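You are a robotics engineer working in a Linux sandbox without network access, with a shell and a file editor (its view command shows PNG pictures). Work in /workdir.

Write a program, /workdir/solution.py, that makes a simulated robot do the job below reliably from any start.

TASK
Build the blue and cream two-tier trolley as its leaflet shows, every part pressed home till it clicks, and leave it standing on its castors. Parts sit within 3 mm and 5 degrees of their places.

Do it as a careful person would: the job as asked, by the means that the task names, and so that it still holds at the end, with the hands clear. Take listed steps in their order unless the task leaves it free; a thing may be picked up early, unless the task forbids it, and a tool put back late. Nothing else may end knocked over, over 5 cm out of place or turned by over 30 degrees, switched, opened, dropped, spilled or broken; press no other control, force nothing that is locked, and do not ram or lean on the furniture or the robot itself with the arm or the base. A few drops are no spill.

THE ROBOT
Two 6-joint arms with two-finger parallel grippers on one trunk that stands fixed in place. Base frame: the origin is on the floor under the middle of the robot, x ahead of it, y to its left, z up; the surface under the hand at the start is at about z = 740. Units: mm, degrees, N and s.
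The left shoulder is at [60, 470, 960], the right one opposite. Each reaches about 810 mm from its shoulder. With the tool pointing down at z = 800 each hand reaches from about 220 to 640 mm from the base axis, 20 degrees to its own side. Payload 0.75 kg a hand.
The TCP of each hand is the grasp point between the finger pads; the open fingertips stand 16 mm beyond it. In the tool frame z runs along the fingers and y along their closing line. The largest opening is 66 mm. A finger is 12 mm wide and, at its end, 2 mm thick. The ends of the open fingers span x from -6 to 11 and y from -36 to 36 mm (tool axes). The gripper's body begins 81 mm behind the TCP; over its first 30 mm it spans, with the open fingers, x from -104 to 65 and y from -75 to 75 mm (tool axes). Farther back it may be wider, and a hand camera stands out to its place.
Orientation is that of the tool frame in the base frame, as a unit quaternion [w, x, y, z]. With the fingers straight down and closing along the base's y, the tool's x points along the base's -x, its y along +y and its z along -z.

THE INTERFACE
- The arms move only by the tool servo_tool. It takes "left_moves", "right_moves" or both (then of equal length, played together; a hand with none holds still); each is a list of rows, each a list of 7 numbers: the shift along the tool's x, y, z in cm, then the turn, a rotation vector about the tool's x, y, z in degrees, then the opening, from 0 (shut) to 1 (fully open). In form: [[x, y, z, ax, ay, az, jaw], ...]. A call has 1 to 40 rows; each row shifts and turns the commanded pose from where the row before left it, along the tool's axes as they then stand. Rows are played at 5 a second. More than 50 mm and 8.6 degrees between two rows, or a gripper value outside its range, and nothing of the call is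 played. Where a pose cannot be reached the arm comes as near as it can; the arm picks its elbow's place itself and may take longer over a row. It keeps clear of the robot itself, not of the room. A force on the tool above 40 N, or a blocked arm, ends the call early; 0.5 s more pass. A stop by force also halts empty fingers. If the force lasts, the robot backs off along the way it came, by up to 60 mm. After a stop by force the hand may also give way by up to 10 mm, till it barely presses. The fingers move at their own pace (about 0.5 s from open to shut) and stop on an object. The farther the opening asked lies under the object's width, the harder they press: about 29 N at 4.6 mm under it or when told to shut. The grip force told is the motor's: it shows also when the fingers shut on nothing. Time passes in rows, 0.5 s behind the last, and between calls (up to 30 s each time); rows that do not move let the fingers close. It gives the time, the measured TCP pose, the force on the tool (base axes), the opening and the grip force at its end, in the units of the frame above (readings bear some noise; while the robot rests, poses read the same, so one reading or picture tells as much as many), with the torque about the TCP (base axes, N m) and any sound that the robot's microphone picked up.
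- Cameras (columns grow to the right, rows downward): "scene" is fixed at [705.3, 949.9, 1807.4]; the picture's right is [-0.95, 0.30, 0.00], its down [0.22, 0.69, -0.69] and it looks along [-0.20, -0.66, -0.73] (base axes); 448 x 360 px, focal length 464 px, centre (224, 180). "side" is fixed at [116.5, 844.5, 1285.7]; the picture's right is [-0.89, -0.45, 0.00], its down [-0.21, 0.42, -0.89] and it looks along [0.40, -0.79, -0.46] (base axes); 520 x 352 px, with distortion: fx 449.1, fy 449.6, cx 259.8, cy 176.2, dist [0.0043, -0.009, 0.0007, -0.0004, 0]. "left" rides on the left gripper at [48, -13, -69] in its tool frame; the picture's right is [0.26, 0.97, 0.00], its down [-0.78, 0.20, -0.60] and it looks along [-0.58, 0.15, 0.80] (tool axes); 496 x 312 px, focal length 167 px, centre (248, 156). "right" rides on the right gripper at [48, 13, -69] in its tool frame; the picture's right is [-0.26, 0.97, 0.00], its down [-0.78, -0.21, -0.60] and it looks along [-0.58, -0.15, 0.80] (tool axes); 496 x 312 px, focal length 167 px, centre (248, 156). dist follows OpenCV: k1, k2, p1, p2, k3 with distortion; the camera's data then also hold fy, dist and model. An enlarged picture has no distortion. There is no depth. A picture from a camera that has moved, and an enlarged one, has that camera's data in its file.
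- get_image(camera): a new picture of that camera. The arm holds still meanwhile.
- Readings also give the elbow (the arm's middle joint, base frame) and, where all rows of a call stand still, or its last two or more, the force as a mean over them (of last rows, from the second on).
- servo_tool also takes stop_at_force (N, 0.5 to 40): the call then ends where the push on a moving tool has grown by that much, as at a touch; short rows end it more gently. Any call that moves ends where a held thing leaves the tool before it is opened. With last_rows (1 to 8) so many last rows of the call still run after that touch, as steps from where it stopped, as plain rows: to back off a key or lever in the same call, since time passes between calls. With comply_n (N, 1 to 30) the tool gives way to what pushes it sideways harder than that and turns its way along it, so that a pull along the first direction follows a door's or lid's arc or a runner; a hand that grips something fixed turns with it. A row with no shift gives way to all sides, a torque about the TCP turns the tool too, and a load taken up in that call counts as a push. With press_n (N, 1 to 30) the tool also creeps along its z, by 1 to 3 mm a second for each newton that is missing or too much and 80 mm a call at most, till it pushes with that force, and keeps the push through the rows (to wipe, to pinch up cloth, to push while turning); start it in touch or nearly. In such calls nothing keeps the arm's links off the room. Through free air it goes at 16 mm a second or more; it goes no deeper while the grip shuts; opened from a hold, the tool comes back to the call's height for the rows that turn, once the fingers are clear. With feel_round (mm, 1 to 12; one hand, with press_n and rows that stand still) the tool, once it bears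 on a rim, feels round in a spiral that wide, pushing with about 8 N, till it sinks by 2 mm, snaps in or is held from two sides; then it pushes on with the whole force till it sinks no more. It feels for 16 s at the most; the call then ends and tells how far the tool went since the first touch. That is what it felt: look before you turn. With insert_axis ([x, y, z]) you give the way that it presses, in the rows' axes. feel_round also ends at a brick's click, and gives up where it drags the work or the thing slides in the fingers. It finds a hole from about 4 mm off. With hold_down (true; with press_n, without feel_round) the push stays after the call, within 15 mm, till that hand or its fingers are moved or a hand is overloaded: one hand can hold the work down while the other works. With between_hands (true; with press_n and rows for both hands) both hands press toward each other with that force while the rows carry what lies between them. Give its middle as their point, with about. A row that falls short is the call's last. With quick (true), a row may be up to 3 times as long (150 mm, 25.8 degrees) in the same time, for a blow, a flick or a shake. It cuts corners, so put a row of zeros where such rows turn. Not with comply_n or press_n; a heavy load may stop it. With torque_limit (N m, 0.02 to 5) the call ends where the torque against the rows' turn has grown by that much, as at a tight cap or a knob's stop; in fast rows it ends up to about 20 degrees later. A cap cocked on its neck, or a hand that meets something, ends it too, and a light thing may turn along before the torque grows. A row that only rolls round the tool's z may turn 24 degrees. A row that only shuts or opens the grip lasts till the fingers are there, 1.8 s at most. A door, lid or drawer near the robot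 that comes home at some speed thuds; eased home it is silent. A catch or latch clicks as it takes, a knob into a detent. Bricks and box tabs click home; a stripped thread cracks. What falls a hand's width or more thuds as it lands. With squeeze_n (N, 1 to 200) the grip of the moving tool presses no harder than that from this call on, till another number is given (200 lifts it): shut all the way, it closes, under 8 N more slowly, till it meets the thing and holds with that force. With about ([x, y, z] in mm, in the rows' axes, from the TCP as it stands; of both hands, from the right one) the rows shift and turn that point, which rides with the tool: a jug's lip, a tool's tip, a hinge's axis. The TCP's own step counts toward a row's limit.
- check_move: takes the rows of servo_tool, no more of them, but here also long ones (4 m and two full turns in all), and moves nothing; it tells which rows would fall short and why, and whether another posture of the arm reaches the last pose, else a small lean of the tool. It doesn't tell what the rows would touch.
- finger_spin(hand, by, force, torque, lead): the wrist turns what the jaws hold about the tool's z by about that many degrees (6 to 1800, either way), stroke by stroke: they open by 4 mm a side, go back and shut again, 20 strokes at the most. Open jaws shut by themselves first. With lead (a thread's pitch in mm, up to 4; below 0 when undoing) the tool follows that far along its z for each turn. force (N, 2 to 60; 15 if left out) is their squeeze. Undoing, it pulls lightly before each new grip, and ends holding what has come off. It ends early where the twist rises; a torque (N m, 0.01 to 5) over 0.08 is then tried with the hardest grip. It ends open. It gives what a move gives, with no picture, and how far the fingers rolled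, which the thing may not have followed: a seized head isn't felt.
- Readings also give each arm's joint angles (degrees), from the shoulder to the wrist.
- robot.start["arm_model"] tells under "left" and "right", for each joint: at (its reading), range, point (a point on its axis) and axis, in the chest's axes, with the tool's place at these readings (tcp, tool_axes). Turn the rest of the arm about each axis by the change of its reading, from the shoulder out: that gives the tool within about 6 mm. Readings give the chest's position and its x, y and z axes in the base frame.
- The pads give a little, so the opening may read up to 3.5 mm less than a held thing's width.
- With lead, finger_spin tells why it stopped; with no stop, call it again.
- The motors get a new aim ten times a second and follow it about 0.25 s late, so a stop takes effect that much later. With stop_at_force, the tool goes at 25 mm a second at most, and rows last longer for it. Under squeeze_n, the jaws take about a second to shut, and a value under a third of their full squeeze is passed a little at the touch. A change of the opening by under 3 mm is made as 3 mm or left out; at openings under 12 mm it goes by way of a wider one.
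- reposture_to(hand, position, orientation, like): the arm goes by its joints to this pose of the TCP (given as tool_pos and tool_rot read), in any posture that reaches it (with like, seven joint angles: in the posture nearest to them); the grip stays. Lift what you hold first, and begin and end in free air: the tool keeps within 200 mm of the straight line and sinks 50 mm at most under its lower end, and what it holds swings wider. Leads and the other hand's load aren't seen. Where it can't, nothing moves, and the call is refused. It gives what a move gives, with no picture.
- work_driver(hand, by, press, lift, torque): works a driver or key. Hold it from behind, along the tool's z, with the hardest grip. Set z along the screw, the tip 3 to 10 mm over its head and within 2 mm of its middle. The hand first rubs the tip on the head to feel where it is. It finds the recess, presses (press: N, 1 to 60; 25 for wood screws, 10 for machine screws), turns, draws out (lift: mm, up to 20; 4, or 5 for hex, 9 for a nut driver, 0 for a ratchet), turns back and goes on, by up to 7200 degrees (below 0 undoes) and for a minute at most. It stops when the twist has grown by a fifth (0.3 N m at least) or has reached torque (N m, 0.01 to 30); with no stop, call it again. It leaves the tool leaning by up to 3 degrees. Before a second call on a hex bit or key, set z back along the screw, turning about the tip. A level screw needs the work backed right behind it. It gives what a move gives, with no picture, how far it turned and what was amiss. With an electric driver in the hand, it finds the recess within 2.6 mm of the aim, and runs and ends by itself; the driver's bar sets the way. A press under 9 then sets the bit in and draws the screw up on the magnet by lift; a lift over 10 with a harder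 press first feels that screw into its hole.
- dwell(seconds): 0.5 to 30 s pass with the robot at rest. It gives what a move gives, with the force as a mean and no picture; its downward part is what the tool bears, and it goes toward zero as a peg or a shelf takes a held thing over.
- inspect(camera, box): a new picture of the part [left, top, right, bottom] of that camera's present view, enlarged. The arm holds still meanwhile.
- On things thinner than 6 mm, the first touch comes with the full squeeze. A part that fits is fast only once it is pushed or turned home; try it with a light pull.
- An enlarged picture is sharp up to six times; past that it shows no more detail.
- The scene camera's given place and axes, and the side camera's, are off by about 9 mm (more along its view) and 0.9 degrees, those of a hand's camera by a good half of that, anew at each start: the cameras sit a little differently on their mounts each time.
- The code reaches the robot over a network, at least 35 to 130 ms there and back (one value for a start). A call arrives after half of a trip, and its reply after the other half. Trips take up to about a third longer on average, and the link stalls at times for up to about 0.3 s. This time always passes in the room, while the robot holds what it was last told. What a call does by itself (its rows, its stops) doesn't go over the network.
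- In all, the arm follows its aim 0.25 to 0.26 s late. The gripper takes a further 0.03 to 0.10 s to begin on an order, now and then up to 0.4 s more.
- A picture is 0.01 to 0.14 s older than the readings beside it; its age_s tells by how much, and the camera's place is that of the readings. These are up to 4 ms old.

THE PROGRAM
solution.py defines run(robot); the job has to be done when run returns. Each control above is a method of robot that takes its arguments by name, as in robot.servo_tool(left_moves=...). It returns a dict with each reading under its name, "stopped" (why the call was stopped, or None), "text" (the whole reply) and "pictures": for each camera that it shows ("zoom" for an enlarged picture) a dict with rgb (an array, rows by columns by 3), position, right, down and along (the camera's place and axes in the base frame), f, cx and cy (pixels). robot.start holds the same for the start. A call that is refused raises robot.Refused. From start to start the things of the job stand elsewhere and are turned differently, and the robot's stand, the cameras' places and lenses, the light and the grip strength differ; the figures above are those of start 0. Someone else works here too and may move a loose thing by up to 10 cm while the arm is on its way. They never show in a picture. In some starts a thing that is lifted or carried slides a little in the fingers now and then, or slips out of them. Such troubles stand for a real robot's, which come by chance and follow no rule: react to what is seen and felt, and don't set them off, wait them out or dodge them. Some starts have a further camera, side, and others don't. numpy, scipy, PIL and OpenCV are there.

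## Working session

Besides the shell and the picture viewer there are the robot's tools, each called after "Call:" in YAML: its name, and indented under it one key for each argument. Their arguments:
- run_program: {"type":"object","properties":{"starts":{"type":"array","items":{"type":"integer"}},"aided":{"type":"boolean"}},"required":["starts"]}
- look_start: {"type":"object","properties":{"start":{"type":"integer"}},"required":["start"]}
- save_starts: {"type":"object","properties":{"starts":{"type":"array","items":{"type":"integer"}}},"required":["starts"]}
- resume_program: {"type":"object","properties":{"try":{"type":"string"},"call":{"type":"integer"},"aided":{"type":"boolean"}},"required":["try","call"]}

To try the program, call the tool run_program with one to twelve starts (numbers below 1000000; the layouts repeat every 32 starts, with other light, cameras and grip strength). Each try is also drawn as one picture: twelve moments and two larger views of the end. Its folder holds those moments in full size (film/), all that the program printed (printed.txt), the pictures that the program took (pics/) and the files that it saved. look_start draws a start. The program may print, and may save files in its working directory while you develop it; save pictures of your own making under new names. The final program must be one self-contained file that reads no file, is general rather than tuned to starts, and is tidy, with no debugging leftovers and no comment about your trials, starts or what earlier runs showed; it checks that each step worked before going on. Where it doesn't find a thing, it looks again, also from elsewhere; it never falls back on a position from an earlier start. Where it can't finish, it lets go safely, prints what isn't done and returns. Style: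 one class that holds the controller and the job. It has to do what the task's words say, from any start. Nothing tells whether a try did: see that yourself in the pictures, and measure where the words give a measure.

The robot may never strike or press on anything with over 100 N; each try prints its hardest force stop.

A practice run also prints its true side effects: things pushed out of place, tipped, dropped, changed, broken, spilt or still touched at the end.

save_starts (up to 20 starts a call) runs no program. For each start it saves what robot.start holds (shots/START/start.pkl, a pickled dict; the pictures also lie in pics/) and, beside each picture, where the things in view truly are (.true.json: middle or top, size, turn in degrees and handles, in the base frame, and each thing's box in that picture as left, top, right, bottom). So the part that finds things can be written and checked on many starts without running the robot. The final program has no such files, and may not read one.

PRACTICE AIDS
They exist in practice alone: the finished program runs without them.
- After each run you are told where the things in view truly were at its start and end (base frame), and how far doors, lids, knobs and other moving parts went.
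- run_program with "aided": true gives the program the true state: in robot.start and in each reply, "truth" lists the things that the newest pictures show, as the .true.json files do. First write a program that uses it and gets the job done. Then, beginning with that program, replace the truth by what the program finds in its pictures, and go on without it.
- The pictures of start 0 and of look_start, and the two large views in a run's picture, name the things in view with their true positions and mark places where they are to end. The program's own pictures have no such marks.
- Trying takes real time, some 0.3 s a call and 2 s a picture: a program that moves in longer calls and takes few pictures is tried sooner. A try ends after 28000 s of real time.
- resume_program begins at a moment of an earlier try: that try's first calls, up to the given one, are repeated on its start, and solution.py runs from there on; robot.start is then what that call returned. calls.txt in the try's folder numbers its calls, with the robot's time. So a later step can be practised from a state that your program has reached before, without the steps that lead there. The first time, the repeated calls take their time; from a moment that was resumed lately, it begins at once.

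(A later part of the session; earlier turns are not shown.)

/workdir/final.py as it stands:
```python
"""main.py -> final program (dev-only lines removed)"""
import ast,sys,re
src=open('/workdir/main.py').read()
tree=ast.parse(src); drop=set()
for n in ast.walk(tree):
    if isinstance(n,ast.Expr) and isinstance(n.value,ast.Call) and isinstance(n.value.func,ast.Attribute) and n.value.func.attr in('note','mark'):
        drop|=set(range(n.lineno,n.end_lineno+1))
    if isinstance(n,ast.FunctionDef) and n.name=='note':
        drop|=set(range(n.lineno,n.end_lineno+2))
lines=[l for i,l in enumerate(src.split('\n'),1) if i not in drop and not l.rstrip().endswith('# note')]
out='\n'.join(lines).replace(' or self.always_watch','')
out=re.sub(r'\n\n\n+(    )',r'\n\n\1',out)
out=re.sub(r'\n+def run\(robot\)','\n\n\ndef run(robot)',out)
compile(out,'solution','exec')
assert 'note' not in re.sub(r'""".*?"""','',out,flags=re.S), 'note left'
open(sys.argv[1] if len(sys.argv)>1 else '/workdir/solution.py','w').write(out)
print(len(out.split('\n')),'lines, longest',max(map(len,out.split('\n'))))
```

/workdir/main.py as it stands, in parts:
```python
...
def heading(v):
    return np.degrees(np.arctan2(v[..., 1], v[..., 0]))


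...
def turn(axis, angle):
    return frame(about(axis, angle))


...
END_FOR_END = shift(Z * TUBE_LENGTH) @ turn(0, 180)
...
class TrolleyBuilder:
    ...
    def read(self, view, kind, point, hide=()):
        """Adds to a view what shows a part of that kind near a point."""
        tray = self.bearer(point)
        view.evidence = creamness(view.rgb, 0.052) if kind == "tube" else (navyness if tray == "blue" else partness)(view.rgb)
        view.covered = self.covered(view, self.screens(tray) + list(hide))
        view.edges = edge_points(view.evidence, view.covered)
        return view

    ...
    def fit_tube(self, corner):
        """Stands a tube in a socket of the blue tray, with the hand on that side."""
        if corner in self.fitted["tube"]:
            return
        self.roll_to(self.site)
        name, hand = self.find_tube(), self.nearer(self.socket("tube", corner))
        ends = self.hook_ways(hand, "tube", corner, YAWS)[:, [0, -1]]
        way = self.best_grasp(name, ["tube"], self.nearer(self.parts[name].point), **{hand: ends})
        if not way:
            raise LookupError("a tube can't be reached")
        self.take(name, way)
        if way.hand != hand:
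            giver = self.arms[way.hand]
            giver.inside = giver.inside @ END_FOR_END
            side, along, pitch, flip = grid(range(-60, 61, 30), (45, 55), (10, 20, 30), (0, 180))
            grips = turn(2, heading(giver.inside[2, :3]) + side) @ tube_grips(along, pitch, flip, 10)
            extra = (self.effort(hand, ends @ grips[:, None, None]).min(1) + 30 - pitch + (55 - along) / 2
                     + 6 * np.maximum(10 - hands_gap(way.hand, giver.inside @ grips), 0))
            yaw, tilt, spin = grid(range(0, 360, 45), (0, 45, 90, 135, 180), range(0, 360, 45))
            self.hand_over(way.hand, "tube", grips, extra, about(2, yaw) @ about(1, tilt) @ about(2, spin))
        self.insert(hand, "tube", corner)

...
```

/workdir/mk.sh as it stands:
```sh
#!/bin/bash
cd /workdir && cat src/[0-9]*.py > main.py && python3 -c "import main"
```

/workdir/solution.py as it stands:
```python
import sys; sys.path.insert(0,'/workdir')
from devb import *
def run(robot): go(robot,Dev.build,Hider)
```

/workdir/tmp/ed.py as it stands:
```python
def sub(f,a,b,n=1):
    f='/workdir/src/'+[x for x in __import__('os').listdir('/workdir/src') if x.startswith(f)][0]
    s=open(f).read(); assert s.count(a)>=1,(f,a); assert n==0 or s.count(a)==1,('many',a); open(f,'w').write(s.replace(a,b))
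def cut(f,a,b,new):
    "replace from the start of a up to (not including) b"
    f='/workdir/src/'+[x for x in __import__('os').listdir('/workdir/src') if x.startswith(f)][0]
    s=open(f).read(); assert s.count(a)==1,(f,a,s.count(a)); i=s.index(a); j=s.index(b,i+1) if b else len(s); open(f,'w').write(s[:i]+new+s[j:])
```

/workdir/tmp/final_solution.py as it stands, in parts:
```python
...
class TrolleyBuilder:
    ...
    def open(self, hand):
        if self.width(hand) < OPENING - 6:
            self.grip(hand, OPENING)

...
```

View /workdir/runs/072_start158/film.png

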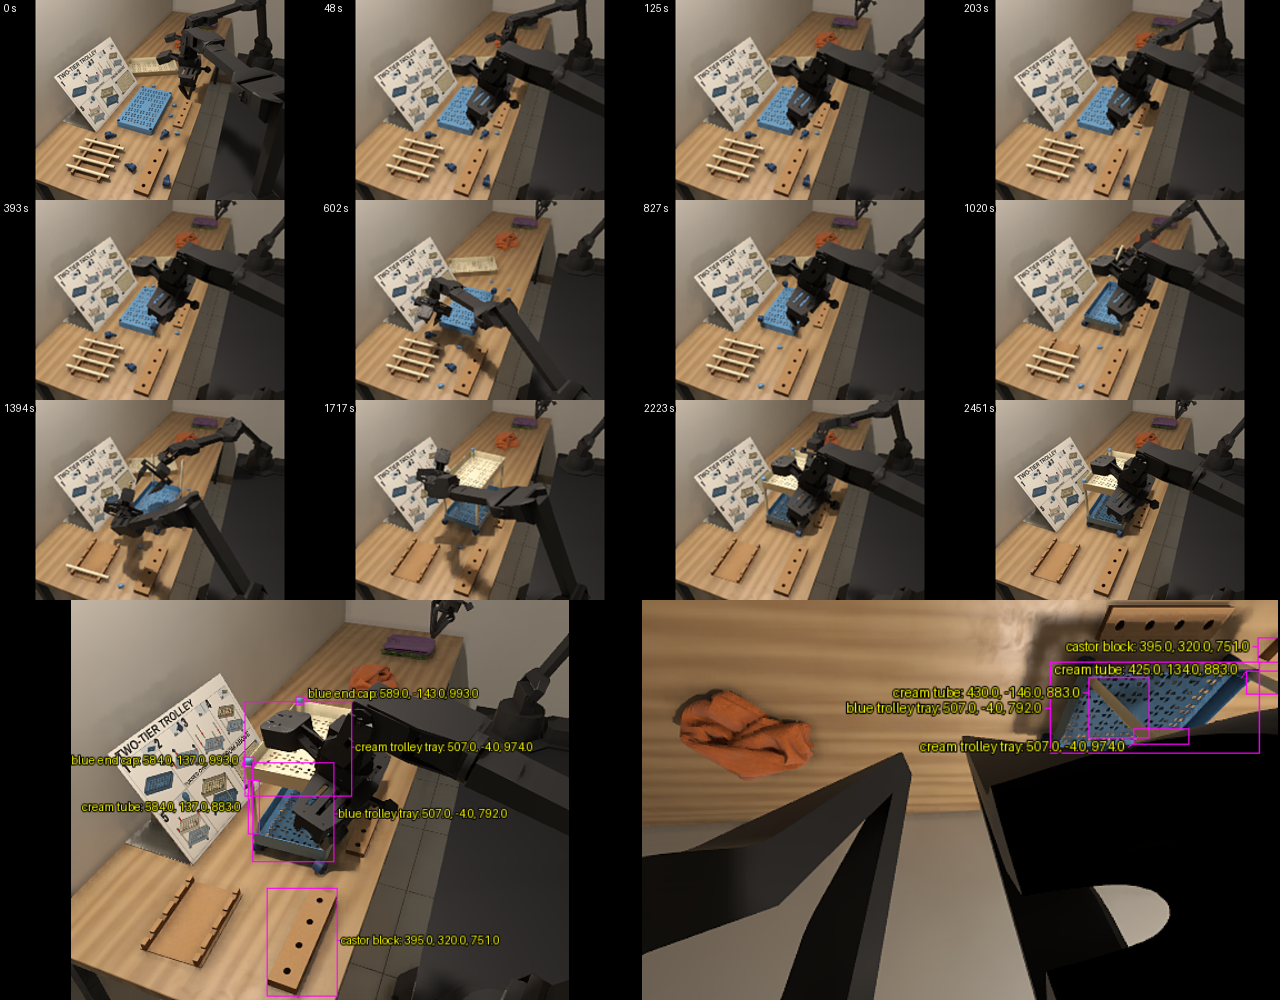

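```bash
cd /workdir; grep -E "MARK" runs/072_start158/notes.txt | tail -3; grep -n -E " taker .*\[.*(8\.|7\.)[0-9]+.*\]$" runs/07[12]*/notes.txt | cut -c1-200 | head; for f in runs/072_start158 runs/071_start158; do grep -n -E " meet | taker | handed |held up|STOPPED|TROUBLE" $f/notes.txt | cut -c1-170; done
```

```text
[1382 t1970 v244] MARK cap 3 12
[1738 t2441 v329] MARK cap 4 13
[1742 t2446 v330] MARK the last check 13
runs/071_start158/notes.txt:69:[347 t464 v80] taker 8.55 [37.57 28.96 83.48 48.09 48.87 10.27] [ 0.76  8.38 -0.62]
runs/071_start158/notes.txt:71:[366 t492 v82] taker 11.26 [ 30.89  38.65  78.42  67.51  66.72 -10.4 ] [ 0.41 -0.05  0.35]
runs/071_start158/notes.txt:74:[386 t522 v84] taker 14.77 [ 33.56  30.13  94.35  80.01  48.22 -22.27] [ 0.52 -0.22  0.03]
runs/071_start158/notes.txt:93:[492 t670 v106] taker 18.14 [ 33.59  41.31  73.31  63.21  78.25 -12.  ] [ 0.84  0.84 -0.26]
runs/071_start158/notes.txt:108:[584 t800 v120] taker 8.64 [48.15 34.12 74.69 42.54 45.07 23.6 ] [ 1.16  1.28 -0.84]
runs/071_start159/notes.txt:33:[171 t218 v44] taker 8.9 [-31.61  38.85  76.2  -66.18  66.    12.97] [ 0.08 -1.29 -1.57]
runs/071_start159/notes.txt:47:[225 t299 v51] taker 8.98 [ 32.84  38.36  77.54  65.98  63.01 -14.15] [ 0.09  0.15 -0.16]
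runs/071_start159/notes.txt:115:[536 t735 v102] taker 12.95 [35.89 40.4  71.52 57.74 76.4  -5.68] [0.15 0.52 0.23]
runs/071_start159/notes.txt:155:[696 t975 v126] taker 13.09 [ 61.27  18.73 121.23   2.78 -38.42 -44.74] [ 0.27 -0.41 -0.23]
runs/071_start159/notes.txt:177:[777 t1086 v139] taker 7.96 [ 61.28  18.89 121.13   2.77 -38.66 -44.75] [-0.61 -0.11 -1.02]
34:[187 t237 v51] meet [430.   0. 910.] [0.22 0.83 0.52] 13.42 [ 46.68  34.11  71.7   18.11  50.35 143.26]
36:[197 t254 v51] taker 8.85 [-33.43  39.7   73.55 -61.81  64.56  14.13] [ 0.59 -0.9  -0.77]
37:[198 t256 v51] handed 30.0 [ 0.48 -0.87 -0.7 ] [ 0.1  -0.56  0.35]
50:[249 t331 v58] meet [430.   0. 910.] [ 0.22 -0.83  0.52] 13.35 [ -48.85   34.84   69.66  -14.06   51.1  -143.59]
52:[257 t346 v58] taker 9.17 [ 31.22  39.89  77.74  68.03  64.45 -17.28] [ 0.27  0.28 -0.53]
53:[258 t347 v58] handed 30.2 [ 0.43  0.39 -0.3 ] [-0.06 -0.13  0.09]
103:[481 t666 v95] meet [430.   0. 910.] [0.61 0.61 0.52] 27.14 [52.54 33.25 72.35 -5.71 46.56 10.99]
104:[491 t681 v95] taker 28.44 [-33.17  41.71  74.88 -70.51  61.64  35.46] [ 2.02 -0.4  -0.05]
105:[492 t682 v95] handed 30.8 [ 2.   -0.9   0.08] [ 0.49 -0.63 -0.21]
119:[534 t743 v102] meet [380.   0. 910.] [ 0.74 -0.43  0.52] 29.58 [-60.78  33.26  70.15  14.18  59.14 147.17]
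120:[544 t761 v102] taker 26.72 [ 33.34  42.47  73.2   68.94  73.37 -37.6 ] [ 1.13 -0.15 -0.11]
121:[545 t762 v102] handed 30.8 [ 1.36 -0.41 -0.02] [-0.17 -0.37  0.32]
155:[693 t984 v126] meet [380.   0. 910.] [-0.5  -0.5   0.71] 18.86 [-64.16  36.18 108.18   6.28 -74.52  47.64]
158:[708 t1006 v126] taker 15.33 [39.15 35.33 71.24 49.78 81.76 21.83] [ 1.12  0.08 -0.13]
159:[709 t1008 v126] handed 10.4 [ 0.98 -0.19 -0.17] [ 1.06 -0.36  0.11]
178:[777 t1100 v139] meet [330.   0. 910.] [0.71 0.   0.71] 16.46 [-46.97  37.1  106.01  24.33 -75.85 -61.5 ]
180:[791 t1122 v139] taker 13.11 [ 43.89  25.05  88.2   54.01  46.48 -27.06] [ 0.01 -1.27  0.02]
181:[792 t1123 v139] handed 10.4 [ 0.05 -1.16  0.09] [-0.41 -0.71  0.02]
206:[879 t1247 v156] TROUBLE the tube slipped or met something
323:[1526 t2128 v286] TROUBLE no further cap is to be found Traceback (most recent call last):
47:[231 t298 v57] meet [430.   0. 910.] [0.22 0.83 0.52] 12.97 [ 46.44  33.44  73.72  20.25  47.73 141.27]
48:[236 t309 v57] taker 9.01 [-33.56  39.02  76.14 -63.64  63.41  16.06] [-0.08  0.03 -0.4 ]
49:[237 t310 v57] handed 29.7 [ 1.03 -0.63 -0.83] [-0.38 -0.04 -0.06]
53:[251 t333 v60] TROUBLE the castor isn't where it was in the fingers
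67:[340 t452 v80] meet [430.   0. 910.] [ 0.   -0.71  0.71] 11.3 [ -42.75   33.98   78.52  -45.92   45.69 -101.64]
68:[347 t464 v80] held up 5.6
69:[347 t464 v80] taker 8.55 [37.57 28.96 83.48 48.09 48.87 10.27] [ 0.76  8.38 -0.62]
71:[366 t492 v82] taker 11.26 [ 30.89  38.65  78.42  67.51  66.72 -10.4 ] [ 0.41 -0.05  0.35]
72:[367 t494 v82] handed 37.5 [ 0.17 -4.04  0.15] [-0.89 -0.3   0.15]
74:[386 t522 v84] taker 14.77 [ 33.56  30.13  94.35  80.01  48.22 -22.27] [ 0.52 -0.22  0.03]
75:[387 t524 v84] handed 37.2 [ 0.85 -2.37  0.07] [ 0.21 -0.72  0.6 ]
77:[397 t538 v86] TROUBLE a part could not be handed over
91:[482 t652 v106] meet [380.   0. 910.] [ 0.22 -0.83  0.52] 15.0 [ -53.11   27.84   81.94  -14.09   43.93 -146.19]
93:[492 t670 v106] taker 18.14 [ 33.59  41.31  73.31  63.21  78.25 -12.  ] [ 0.84  0.84 -0.26]
94:[493 t671 v106] handed 30.0 [ 0.92  0.53 -0.14] [0.68 0.13 0.13]
107:[573 t782 v120] meet [380.  80. 910.] [ 0.   -0.71  0.71] 19.7 [-37.26  19.17 107.06 -65.75  42.53 -75.51]
108:[584 t800 v120] taker 8.64 [48.15 34.12 74.69 42.54 45.07 23.6 ] [ 1.16  1.28 -0.84]
109:[585 t801 v120] handed 30.2 [ 0.8   0.82 -0.98] [-0.82 -0.18 -0.1 ]
116:[610 t838 v124] TROUBLE the castor has moved
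125:[682 t929 v144] TROUBLE the castor has moved
134:[753 t1020 v164] TROUBLE the castor has moved
143:[824 t1113 v184] TROUBLE the castor has moved
152:[895 t1204 v204] TROUBLE the castor has moved
```

```bash
cd /workdir; sed -n 258,470p src/70_handle.py
```

```text
    # ------------------------------------------------------------ pressing parts home

    def push(self, goals, point, forces):
        """Presses ever harder down on a point of one tool or both, which are to end at the goals.

        True if something clicked.
        """
        snaps, loads, aims = self.snaps, {}, {}
        for hand, T in goals.items():
            q = self.joints(hand)
            self.swing(hand, q)
            loads[hand], aims[hand] = torques(q + self.arms[hand].offsets, point, -Z), place(T, point)
        for force in forces:
            commands = {}
            for hand, T in goals.items():
                q = self.inverse(hand, frame(T[:3, :3], aims[hand]) @ shift(-point))
                commands[hand] = [command_for(q, np.clip(loads[hand] / 0.08, -1, 1), force * loads[hand])]
            if np.isnan(list(commands.values())).any() or any(self.arms[hand].command is None for hand in goals):
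                break
            self.play(commands)
            misses = np.array([place(self.pose(hand), point) - place(T, point) for hand, T in goals.items()])
            aims = {hand: aims[hand] - 0.6 * miss * [1, 1, 0] for hand, miss in zip(goals, misses)}
            self.note("push", force, [0, 0], *misses, [self.reading[hand + "_ft_force"] for hand in goals])
            if self.snaps > snaps or misses[:, 2].min() < -5 or norm(misses[:, :2]).max() > 10:
                break
        for hand in goals:
            self.swing(hand, self.joints(hand))
        return self.snaps > snaps

    def press(self, points):
        """Presses down on a point of the trolley for each hand, with shut fingers."""
        goals = {}
        self.park(*HANDS)
        for hand, point in points.items():
            yaw, tilt, roll = grid(range(0, 360, 20), range(0, 41, 10), (0, 90, 180, 270))
            poses = frame(pointing(yaw, tilt, roll), point) @ shift(-PAD)
            way = self.plan(hand, shift(np.outer([60, 10], Z)) @ poses[:, None], tilt / 3 + 10 * (roll % 180 == 0), 3,
                            opening=0, ignore=self.trolley())
            self.expect(way, "a place to press can't be reached")
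            self.note("press", tilt[way.index], roll[way.index], way.cost, way.q[-1])
            self.grip(hand, 0)
            self.expect(self.travel(hand, way.q[0]) and self.settle(hand, way.poses[1], PAD, 1), "the hand met something")
            goals[hand] = poses[way.index]
        self.glide(goals, 3)
        self.push({hand: shift(-2 * Z) @ T for hand, T in goals.items()}, PAD, PUSHES["tray" if len(goals) > 1 else "cap"])
        self.glide({hand: shift(Z * 60) @ self.pose(hand) for hand in goals})

    def recheck(self, name, hand):
        """Has a hand measure a tray again, and parks it."""
        self.expect(self.locate_tray(name, self.trays[name], hand), f"the {name} tray is not to be seen")
        self.park(hand)

    def socket(self, kind, corner):
        """The mouth of the socket for a part."""
        return place(self.trays[FITTED[kind][0]], SOCKETS[corner] + Z * TRAY[2] * (kind != "castor"))

    def hook_ways(self, hand, kind, corner, yaws):
        """Poses of a part on its way into a socket, from above it to home, for each yaw and way to lean.

        It leans along the arm, which is stiff that way and gives way sideways.
        """
        along, up, lean, _ = np.r_[[HOOKS[kind][0] + [0, 30, 0, 0]], HOOKS[kind], [[0, -SEAT[kind], 0, 0]]].T
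        mouth, ways = self.socket(kind, corner), []
        toward = unit((self.arms[hand].shoulder - mouth) * [1, 1, 0])
        for ahead in (toward,) if kind == "castor" else (toward, -toward):
            path = frame(rot(np.outer(lean, np.cross(Z, ahead))), mouth + np.outer(along, ahead) + np.outer(up, Z))
            ways.append(path @ turn(2, yaws)[:, None])
        return np.concatenate(ways)

    def plan_insertion(self, hand, kind, ways, inside, cost=0):
        return self.plan(hand, ways[:, [0, 1, 8, 11, -1]] @ inv(inside), cost, margin=0 if kind == "tube" else -2,
                         opening=HOLDS["hood" if kind == "castor" else kind][0], load=NO_LOAD)

    def unjam(self, hand):
        """Lets a castor that is wedged deep in its socket stand free, grips it anew and pushes again."""
        for _ in range(2):
            self.note("unjam", self.width(hand))
            self.grip(hand, self.width(hand) + 10)
            self.grip(hand, 0)
            if self.push({hand: shift(-2 * Z) @ self.pose(hand)}, self.arms[hand].inside[:3, 3], (16, 24, 32)):
                return

    def insert(self, hand, kind, corner, yaws=YAWS):
        """Hooks the leaning part's low edge into a socket that faces up, rights the part and presses it home."""
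        arm, tray = self.arms[hand], FITTED[kind][0]
        for attempt in range(3 if kind == "cap" else 6):
            self.park(OTHER[hand])
            ways = self.hook_ways(hand, kind, corner, yaws)
            cost = 22 * (np.arange(len(ways)) >= len(yaws)) + 8 * attempt * self.random.random(len(ways))
            way = self.plan_insertion(hand, kind, ways, arm.inside, cost)
            self.expect(way, f"a {kind}'s socket can't be reached")
            self.note("insert", kind, corner, way.index, way.cost, way.q[-1])
            self.carry(hand, way.q[0])
            self.expect(self.locate_tray(tray, self.trays[tray], OTHER[hand]), f"the {tray} tray is not to be seen")
            planned = arm.inside
            self.expect(self.watch(hand), f"the {kind} isn't where it was in the fingers")
            if norm(place(planned @ inv(arm.inside), -80 * Z) + 80 * Z) > 20:
                continue
            mouth, path = self.socket(kind, corner), self.hook_ways(hand, kind, corner, yaws)[way.index]
            poses, tip, snaps = path @ inv(arm.inside), arm.inside[:3, 3], self.snaps
            self.expect(self.settle(hand, poses[1], tip, 0.7) and self.holds(hand), f"the {kind} slipped or met something")
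            self.follow({hand: poses[2:-1]}, np.outer(HOOKS[kind][1:, 3], -Z), tip)
            gone = place(self.pose(hand), tip) - mouth
            self.note("hooked", gone, self.width(hand))
            along = shift(gone * [1, 1, 0])
            if self.snaps == snaps and gone[2] < -ENTERED[kind]:
                self.push({hand: along @ poses[-1]}, tip, PUSHES[kind])
            if self.snaps == snaps and kind == "castor" and gone[2] < -8:
                self.unjam(hand)
            if self.snaps > snaps:
                self.fitted[kind].add(corner)
                self.relays.clear()
                self.set_tray(tray, along @ self.trays[tray])
                return self.let_go(hand)
            self.swing(hand, self.joints(hand))
            self.glide({hand: shift(Z * (mouth[2] + 35 - place(self.pose(hand), tip)[2])) @ self.pose(hand)}, 5)
        raise RuntimeError(f"a {kind} didn't click")

    # ------------------------------------------------------------ the castors

    def fetch_castor(self, hand):
        """Picks up a castor by its stem, with the wheel hanging down."""
        for _ in range(6):
            name = self.find("castor", hand)
            T = self.parts[name].T
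            way = 20 < slope(T) < 42 and T[2, 0] < -0.7 and self.plan_grasp(hand, name, "stem")
            if way and way.cost < 70 + 30 * len(self.relays):
                return self.take(name, way)
            self.shift_part(name, hand)
        raise RuntimeError("no castor could be taken by its stem")

    def pass_castor(self, giver, extra=0):
        """One hand holds a castor out by its stem, and the other takes it across the hood."""
        yaw, tilt = grid(-SIDE[giver] * np.arange(30, 151, 15), (45, 59))
        self.hand_over(giver, "hood", HOOD_GRIPS, extra + 60 * (1 + HOOD_GRIPS[:, 2, 2]), about(2, yaw) @ about(1, tilt))

    def make_way(self, hand, ways):
        """Measures, and if need be moves, the loose parts that keep the fingers from a castor's ways into its socket."""
        for _ in range(4):
            near = [name for name in self.loose("castor") + self.loose("cap")
                    if box_distance(self.solids[name], ways[0, -1, :3, 3]) < 50]
            if not near or any(self.plan_insertion(hand, "castor", ways, inv(grip)) for grip in HOOD_GRIPS[:2]):
                return
            name = max(near, key=lambda name: (self.parts[name].T is None, self.parts[name].kind == "castor"))
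            known, name = self.parts[name].T is not None, self.examine(name, hand)
            if known and name:
                self.shift_part(name, hand, True)

    def fit_castor(self, corner):
        """Presses a castor into the upturned blue tray; the near ones trail toward the robot."""
        if corner in self.fitted["castor"]:
            return
        hand = self.nearer(self.socket("castor", corner))
        trails = YAWS if SOCKETS[corner, 1] > 0 else np.array([heading(-self.trays["blue"][:3, 1])])
        ways = self.hook_ways(hand, "castor", corner, trails)
        self.make_way(hand, ways)
        self.fetch_castor(OTHER[hand])
        self.pass_castor(OTHER[hand], self.effort(hand, ways[:, [0, -1]] @ HOOD_GRIPS[:, None, None]).min(1))
        self.insert(hand, "castor", corner, trails)

    # ------------------------------------------------------------ turning the tray over

    def choose_site(self):
        """Where the trolley is to stand: within reach of both hands and clear of the other things."""
        x, y = grid(range(400, 561, 5), range(-160, 101, 5))
        sites = frame(about(2, 90), np.c_[x, y, 0 * x + TABLE + CASTOR_HEIGHT])
        outline = place(sites, flat(grid(np.linspace(-149, 149, 21), np.linspace(-88, 88, 11)).T, 5 - CASTOR_HEIGHT))
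        gaps = {name: box_distance(solid, outline).min(1) for name, solid in self.solids.items()
                if name not in self.trolley() + self.loose("castor") + self.loose("cap")}
        elbow_room = np.min([gap for name, gap in gaps.items() if name not in BLOCKS], 0)
        reach = np.max([norm(place(sites, SOCKETS[corner]) - self.arms[hand].shoulder)
                        for hand, corner in zip(HANDS, (1, 3))], 0)
        cost = (x / 4 + np.maximum(reach - 600, 0) ** 2 / 60 + 10 * np.maximum(27 - np.min(list(gaps.values()), 0), 0)
                + np.maximum(80 - elbow_room, 0) ** 2 / 60)
        self.note("site", sites[cost.argmin(), :3, 3], cost.min())
        return sites[cost.argmin()]

    def crowding(self, points, margin=65):
        """Whether points on the table lie near, under or behind the blue tray or its site."""
        return np.any([(np.abs(points[..., 1] - y) < TRAY[0] / 2 + margin) & (points[..., 0] > x - TRAY[1] / 2 - margin)
                       for x, y in (self.site[:2, 3], self.trays["blue"][:2, 3])], 0)

    def misplaced(self, share):
        """Yields the small parts that are in the trolley's way, each with the hand that should have it.

        If the caps are to be shared, two belong within easy reach of each hand.
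        """
        caps = sorted(self.loose("cap"), key=lambda name: self.parts[name].point[1])
        takers = dict(zip(caps, ["right", "right", "left", "left"])) if share else {}
        for name in caps + self.loose("castor"):
            point = self.parts[name].point
            taker = takers.get(name, self.nearer(point))
            far = taker != self.nearer(point) and norm(point - self.arms[taker].shoulder) > 640
            if far or self.crowding(point) or self.bearer(point):
                yield name, taker

    def clear_site(self, share=True):
        """Moves the misplaced parts. Returns the places of those that could not be reached."""
        stuck = []
        for count in range(18):
            share = share and count < 12 and len(self.relays) < 3
            pending = [(name, taker) for name, taker in self.misplaced(share)
                       if all(norm(self.parts[name].point - point) > 10 for point in stuck)]
            if not pending:
                break
            name, taker = pending[0]
            name = self.examine(name, self.nearer(self.parts[name].point))
            hand = name and self.shift_part(name, taker, True)
            if hand == taker:
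                self.relays.clear()
            elif name and not hand:
                stuck.append(self.parts[name].point)
        self.relays.clear()
```

```bash
cd /workdir; ./py - <<'E'
from ed import *
sub('70','''            giver.inside = giver.inside @ END_FOR_END
''','''            giver.inside = giver.inside @ END_FOR_END
            giver.inside = giver.inside @ turn(2, heading(giver.inside[1, :3]) - 90)  # rolled as track_tube gives it
''')
E
grep -n "END_FOR_END" src/*.py | cut -c1-160; ./mk.sh && python3 final.py && python3 tmp/lint.py solution.py; wc -l solution.py; rm -rf src_073; cp -r src src_073; cp solution.py tmp/solution_073.py; python3 -c "import ast;ast.parse(open('/workdir/solution.py').read())"; grep -n -E "note|self\.mark|open\(|pickle|truth" solution.py | head
```

```text
src/30_parts.py:19:END_FOR_END = shift(Z * TUBE_LENGTH) @ turn(0, 180)
src/30_parts.py:393:                 @ np.array([np.eye(4), END_FOR_END])[end.astype(int)])
src/70_handle.py:659:            giver.inside = giver.inside @ END_FOR_END
2547 lines, longest 130
classes ['TrolleyBuilder']
['from itertools import product', 'from types import SimpleNamespace as Record', 'import cv2', 'import numpy as np', 'from scipy.spatial import cKDTree', 'from scipy.spatial.transform import Rotation', 'print(f"Trouble: {trouble}.")', 'print(f"Not done: {\', \'.join(step[0] for step in steps)}." if steps else "The trolley is built.")']
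2546 solution.py
```

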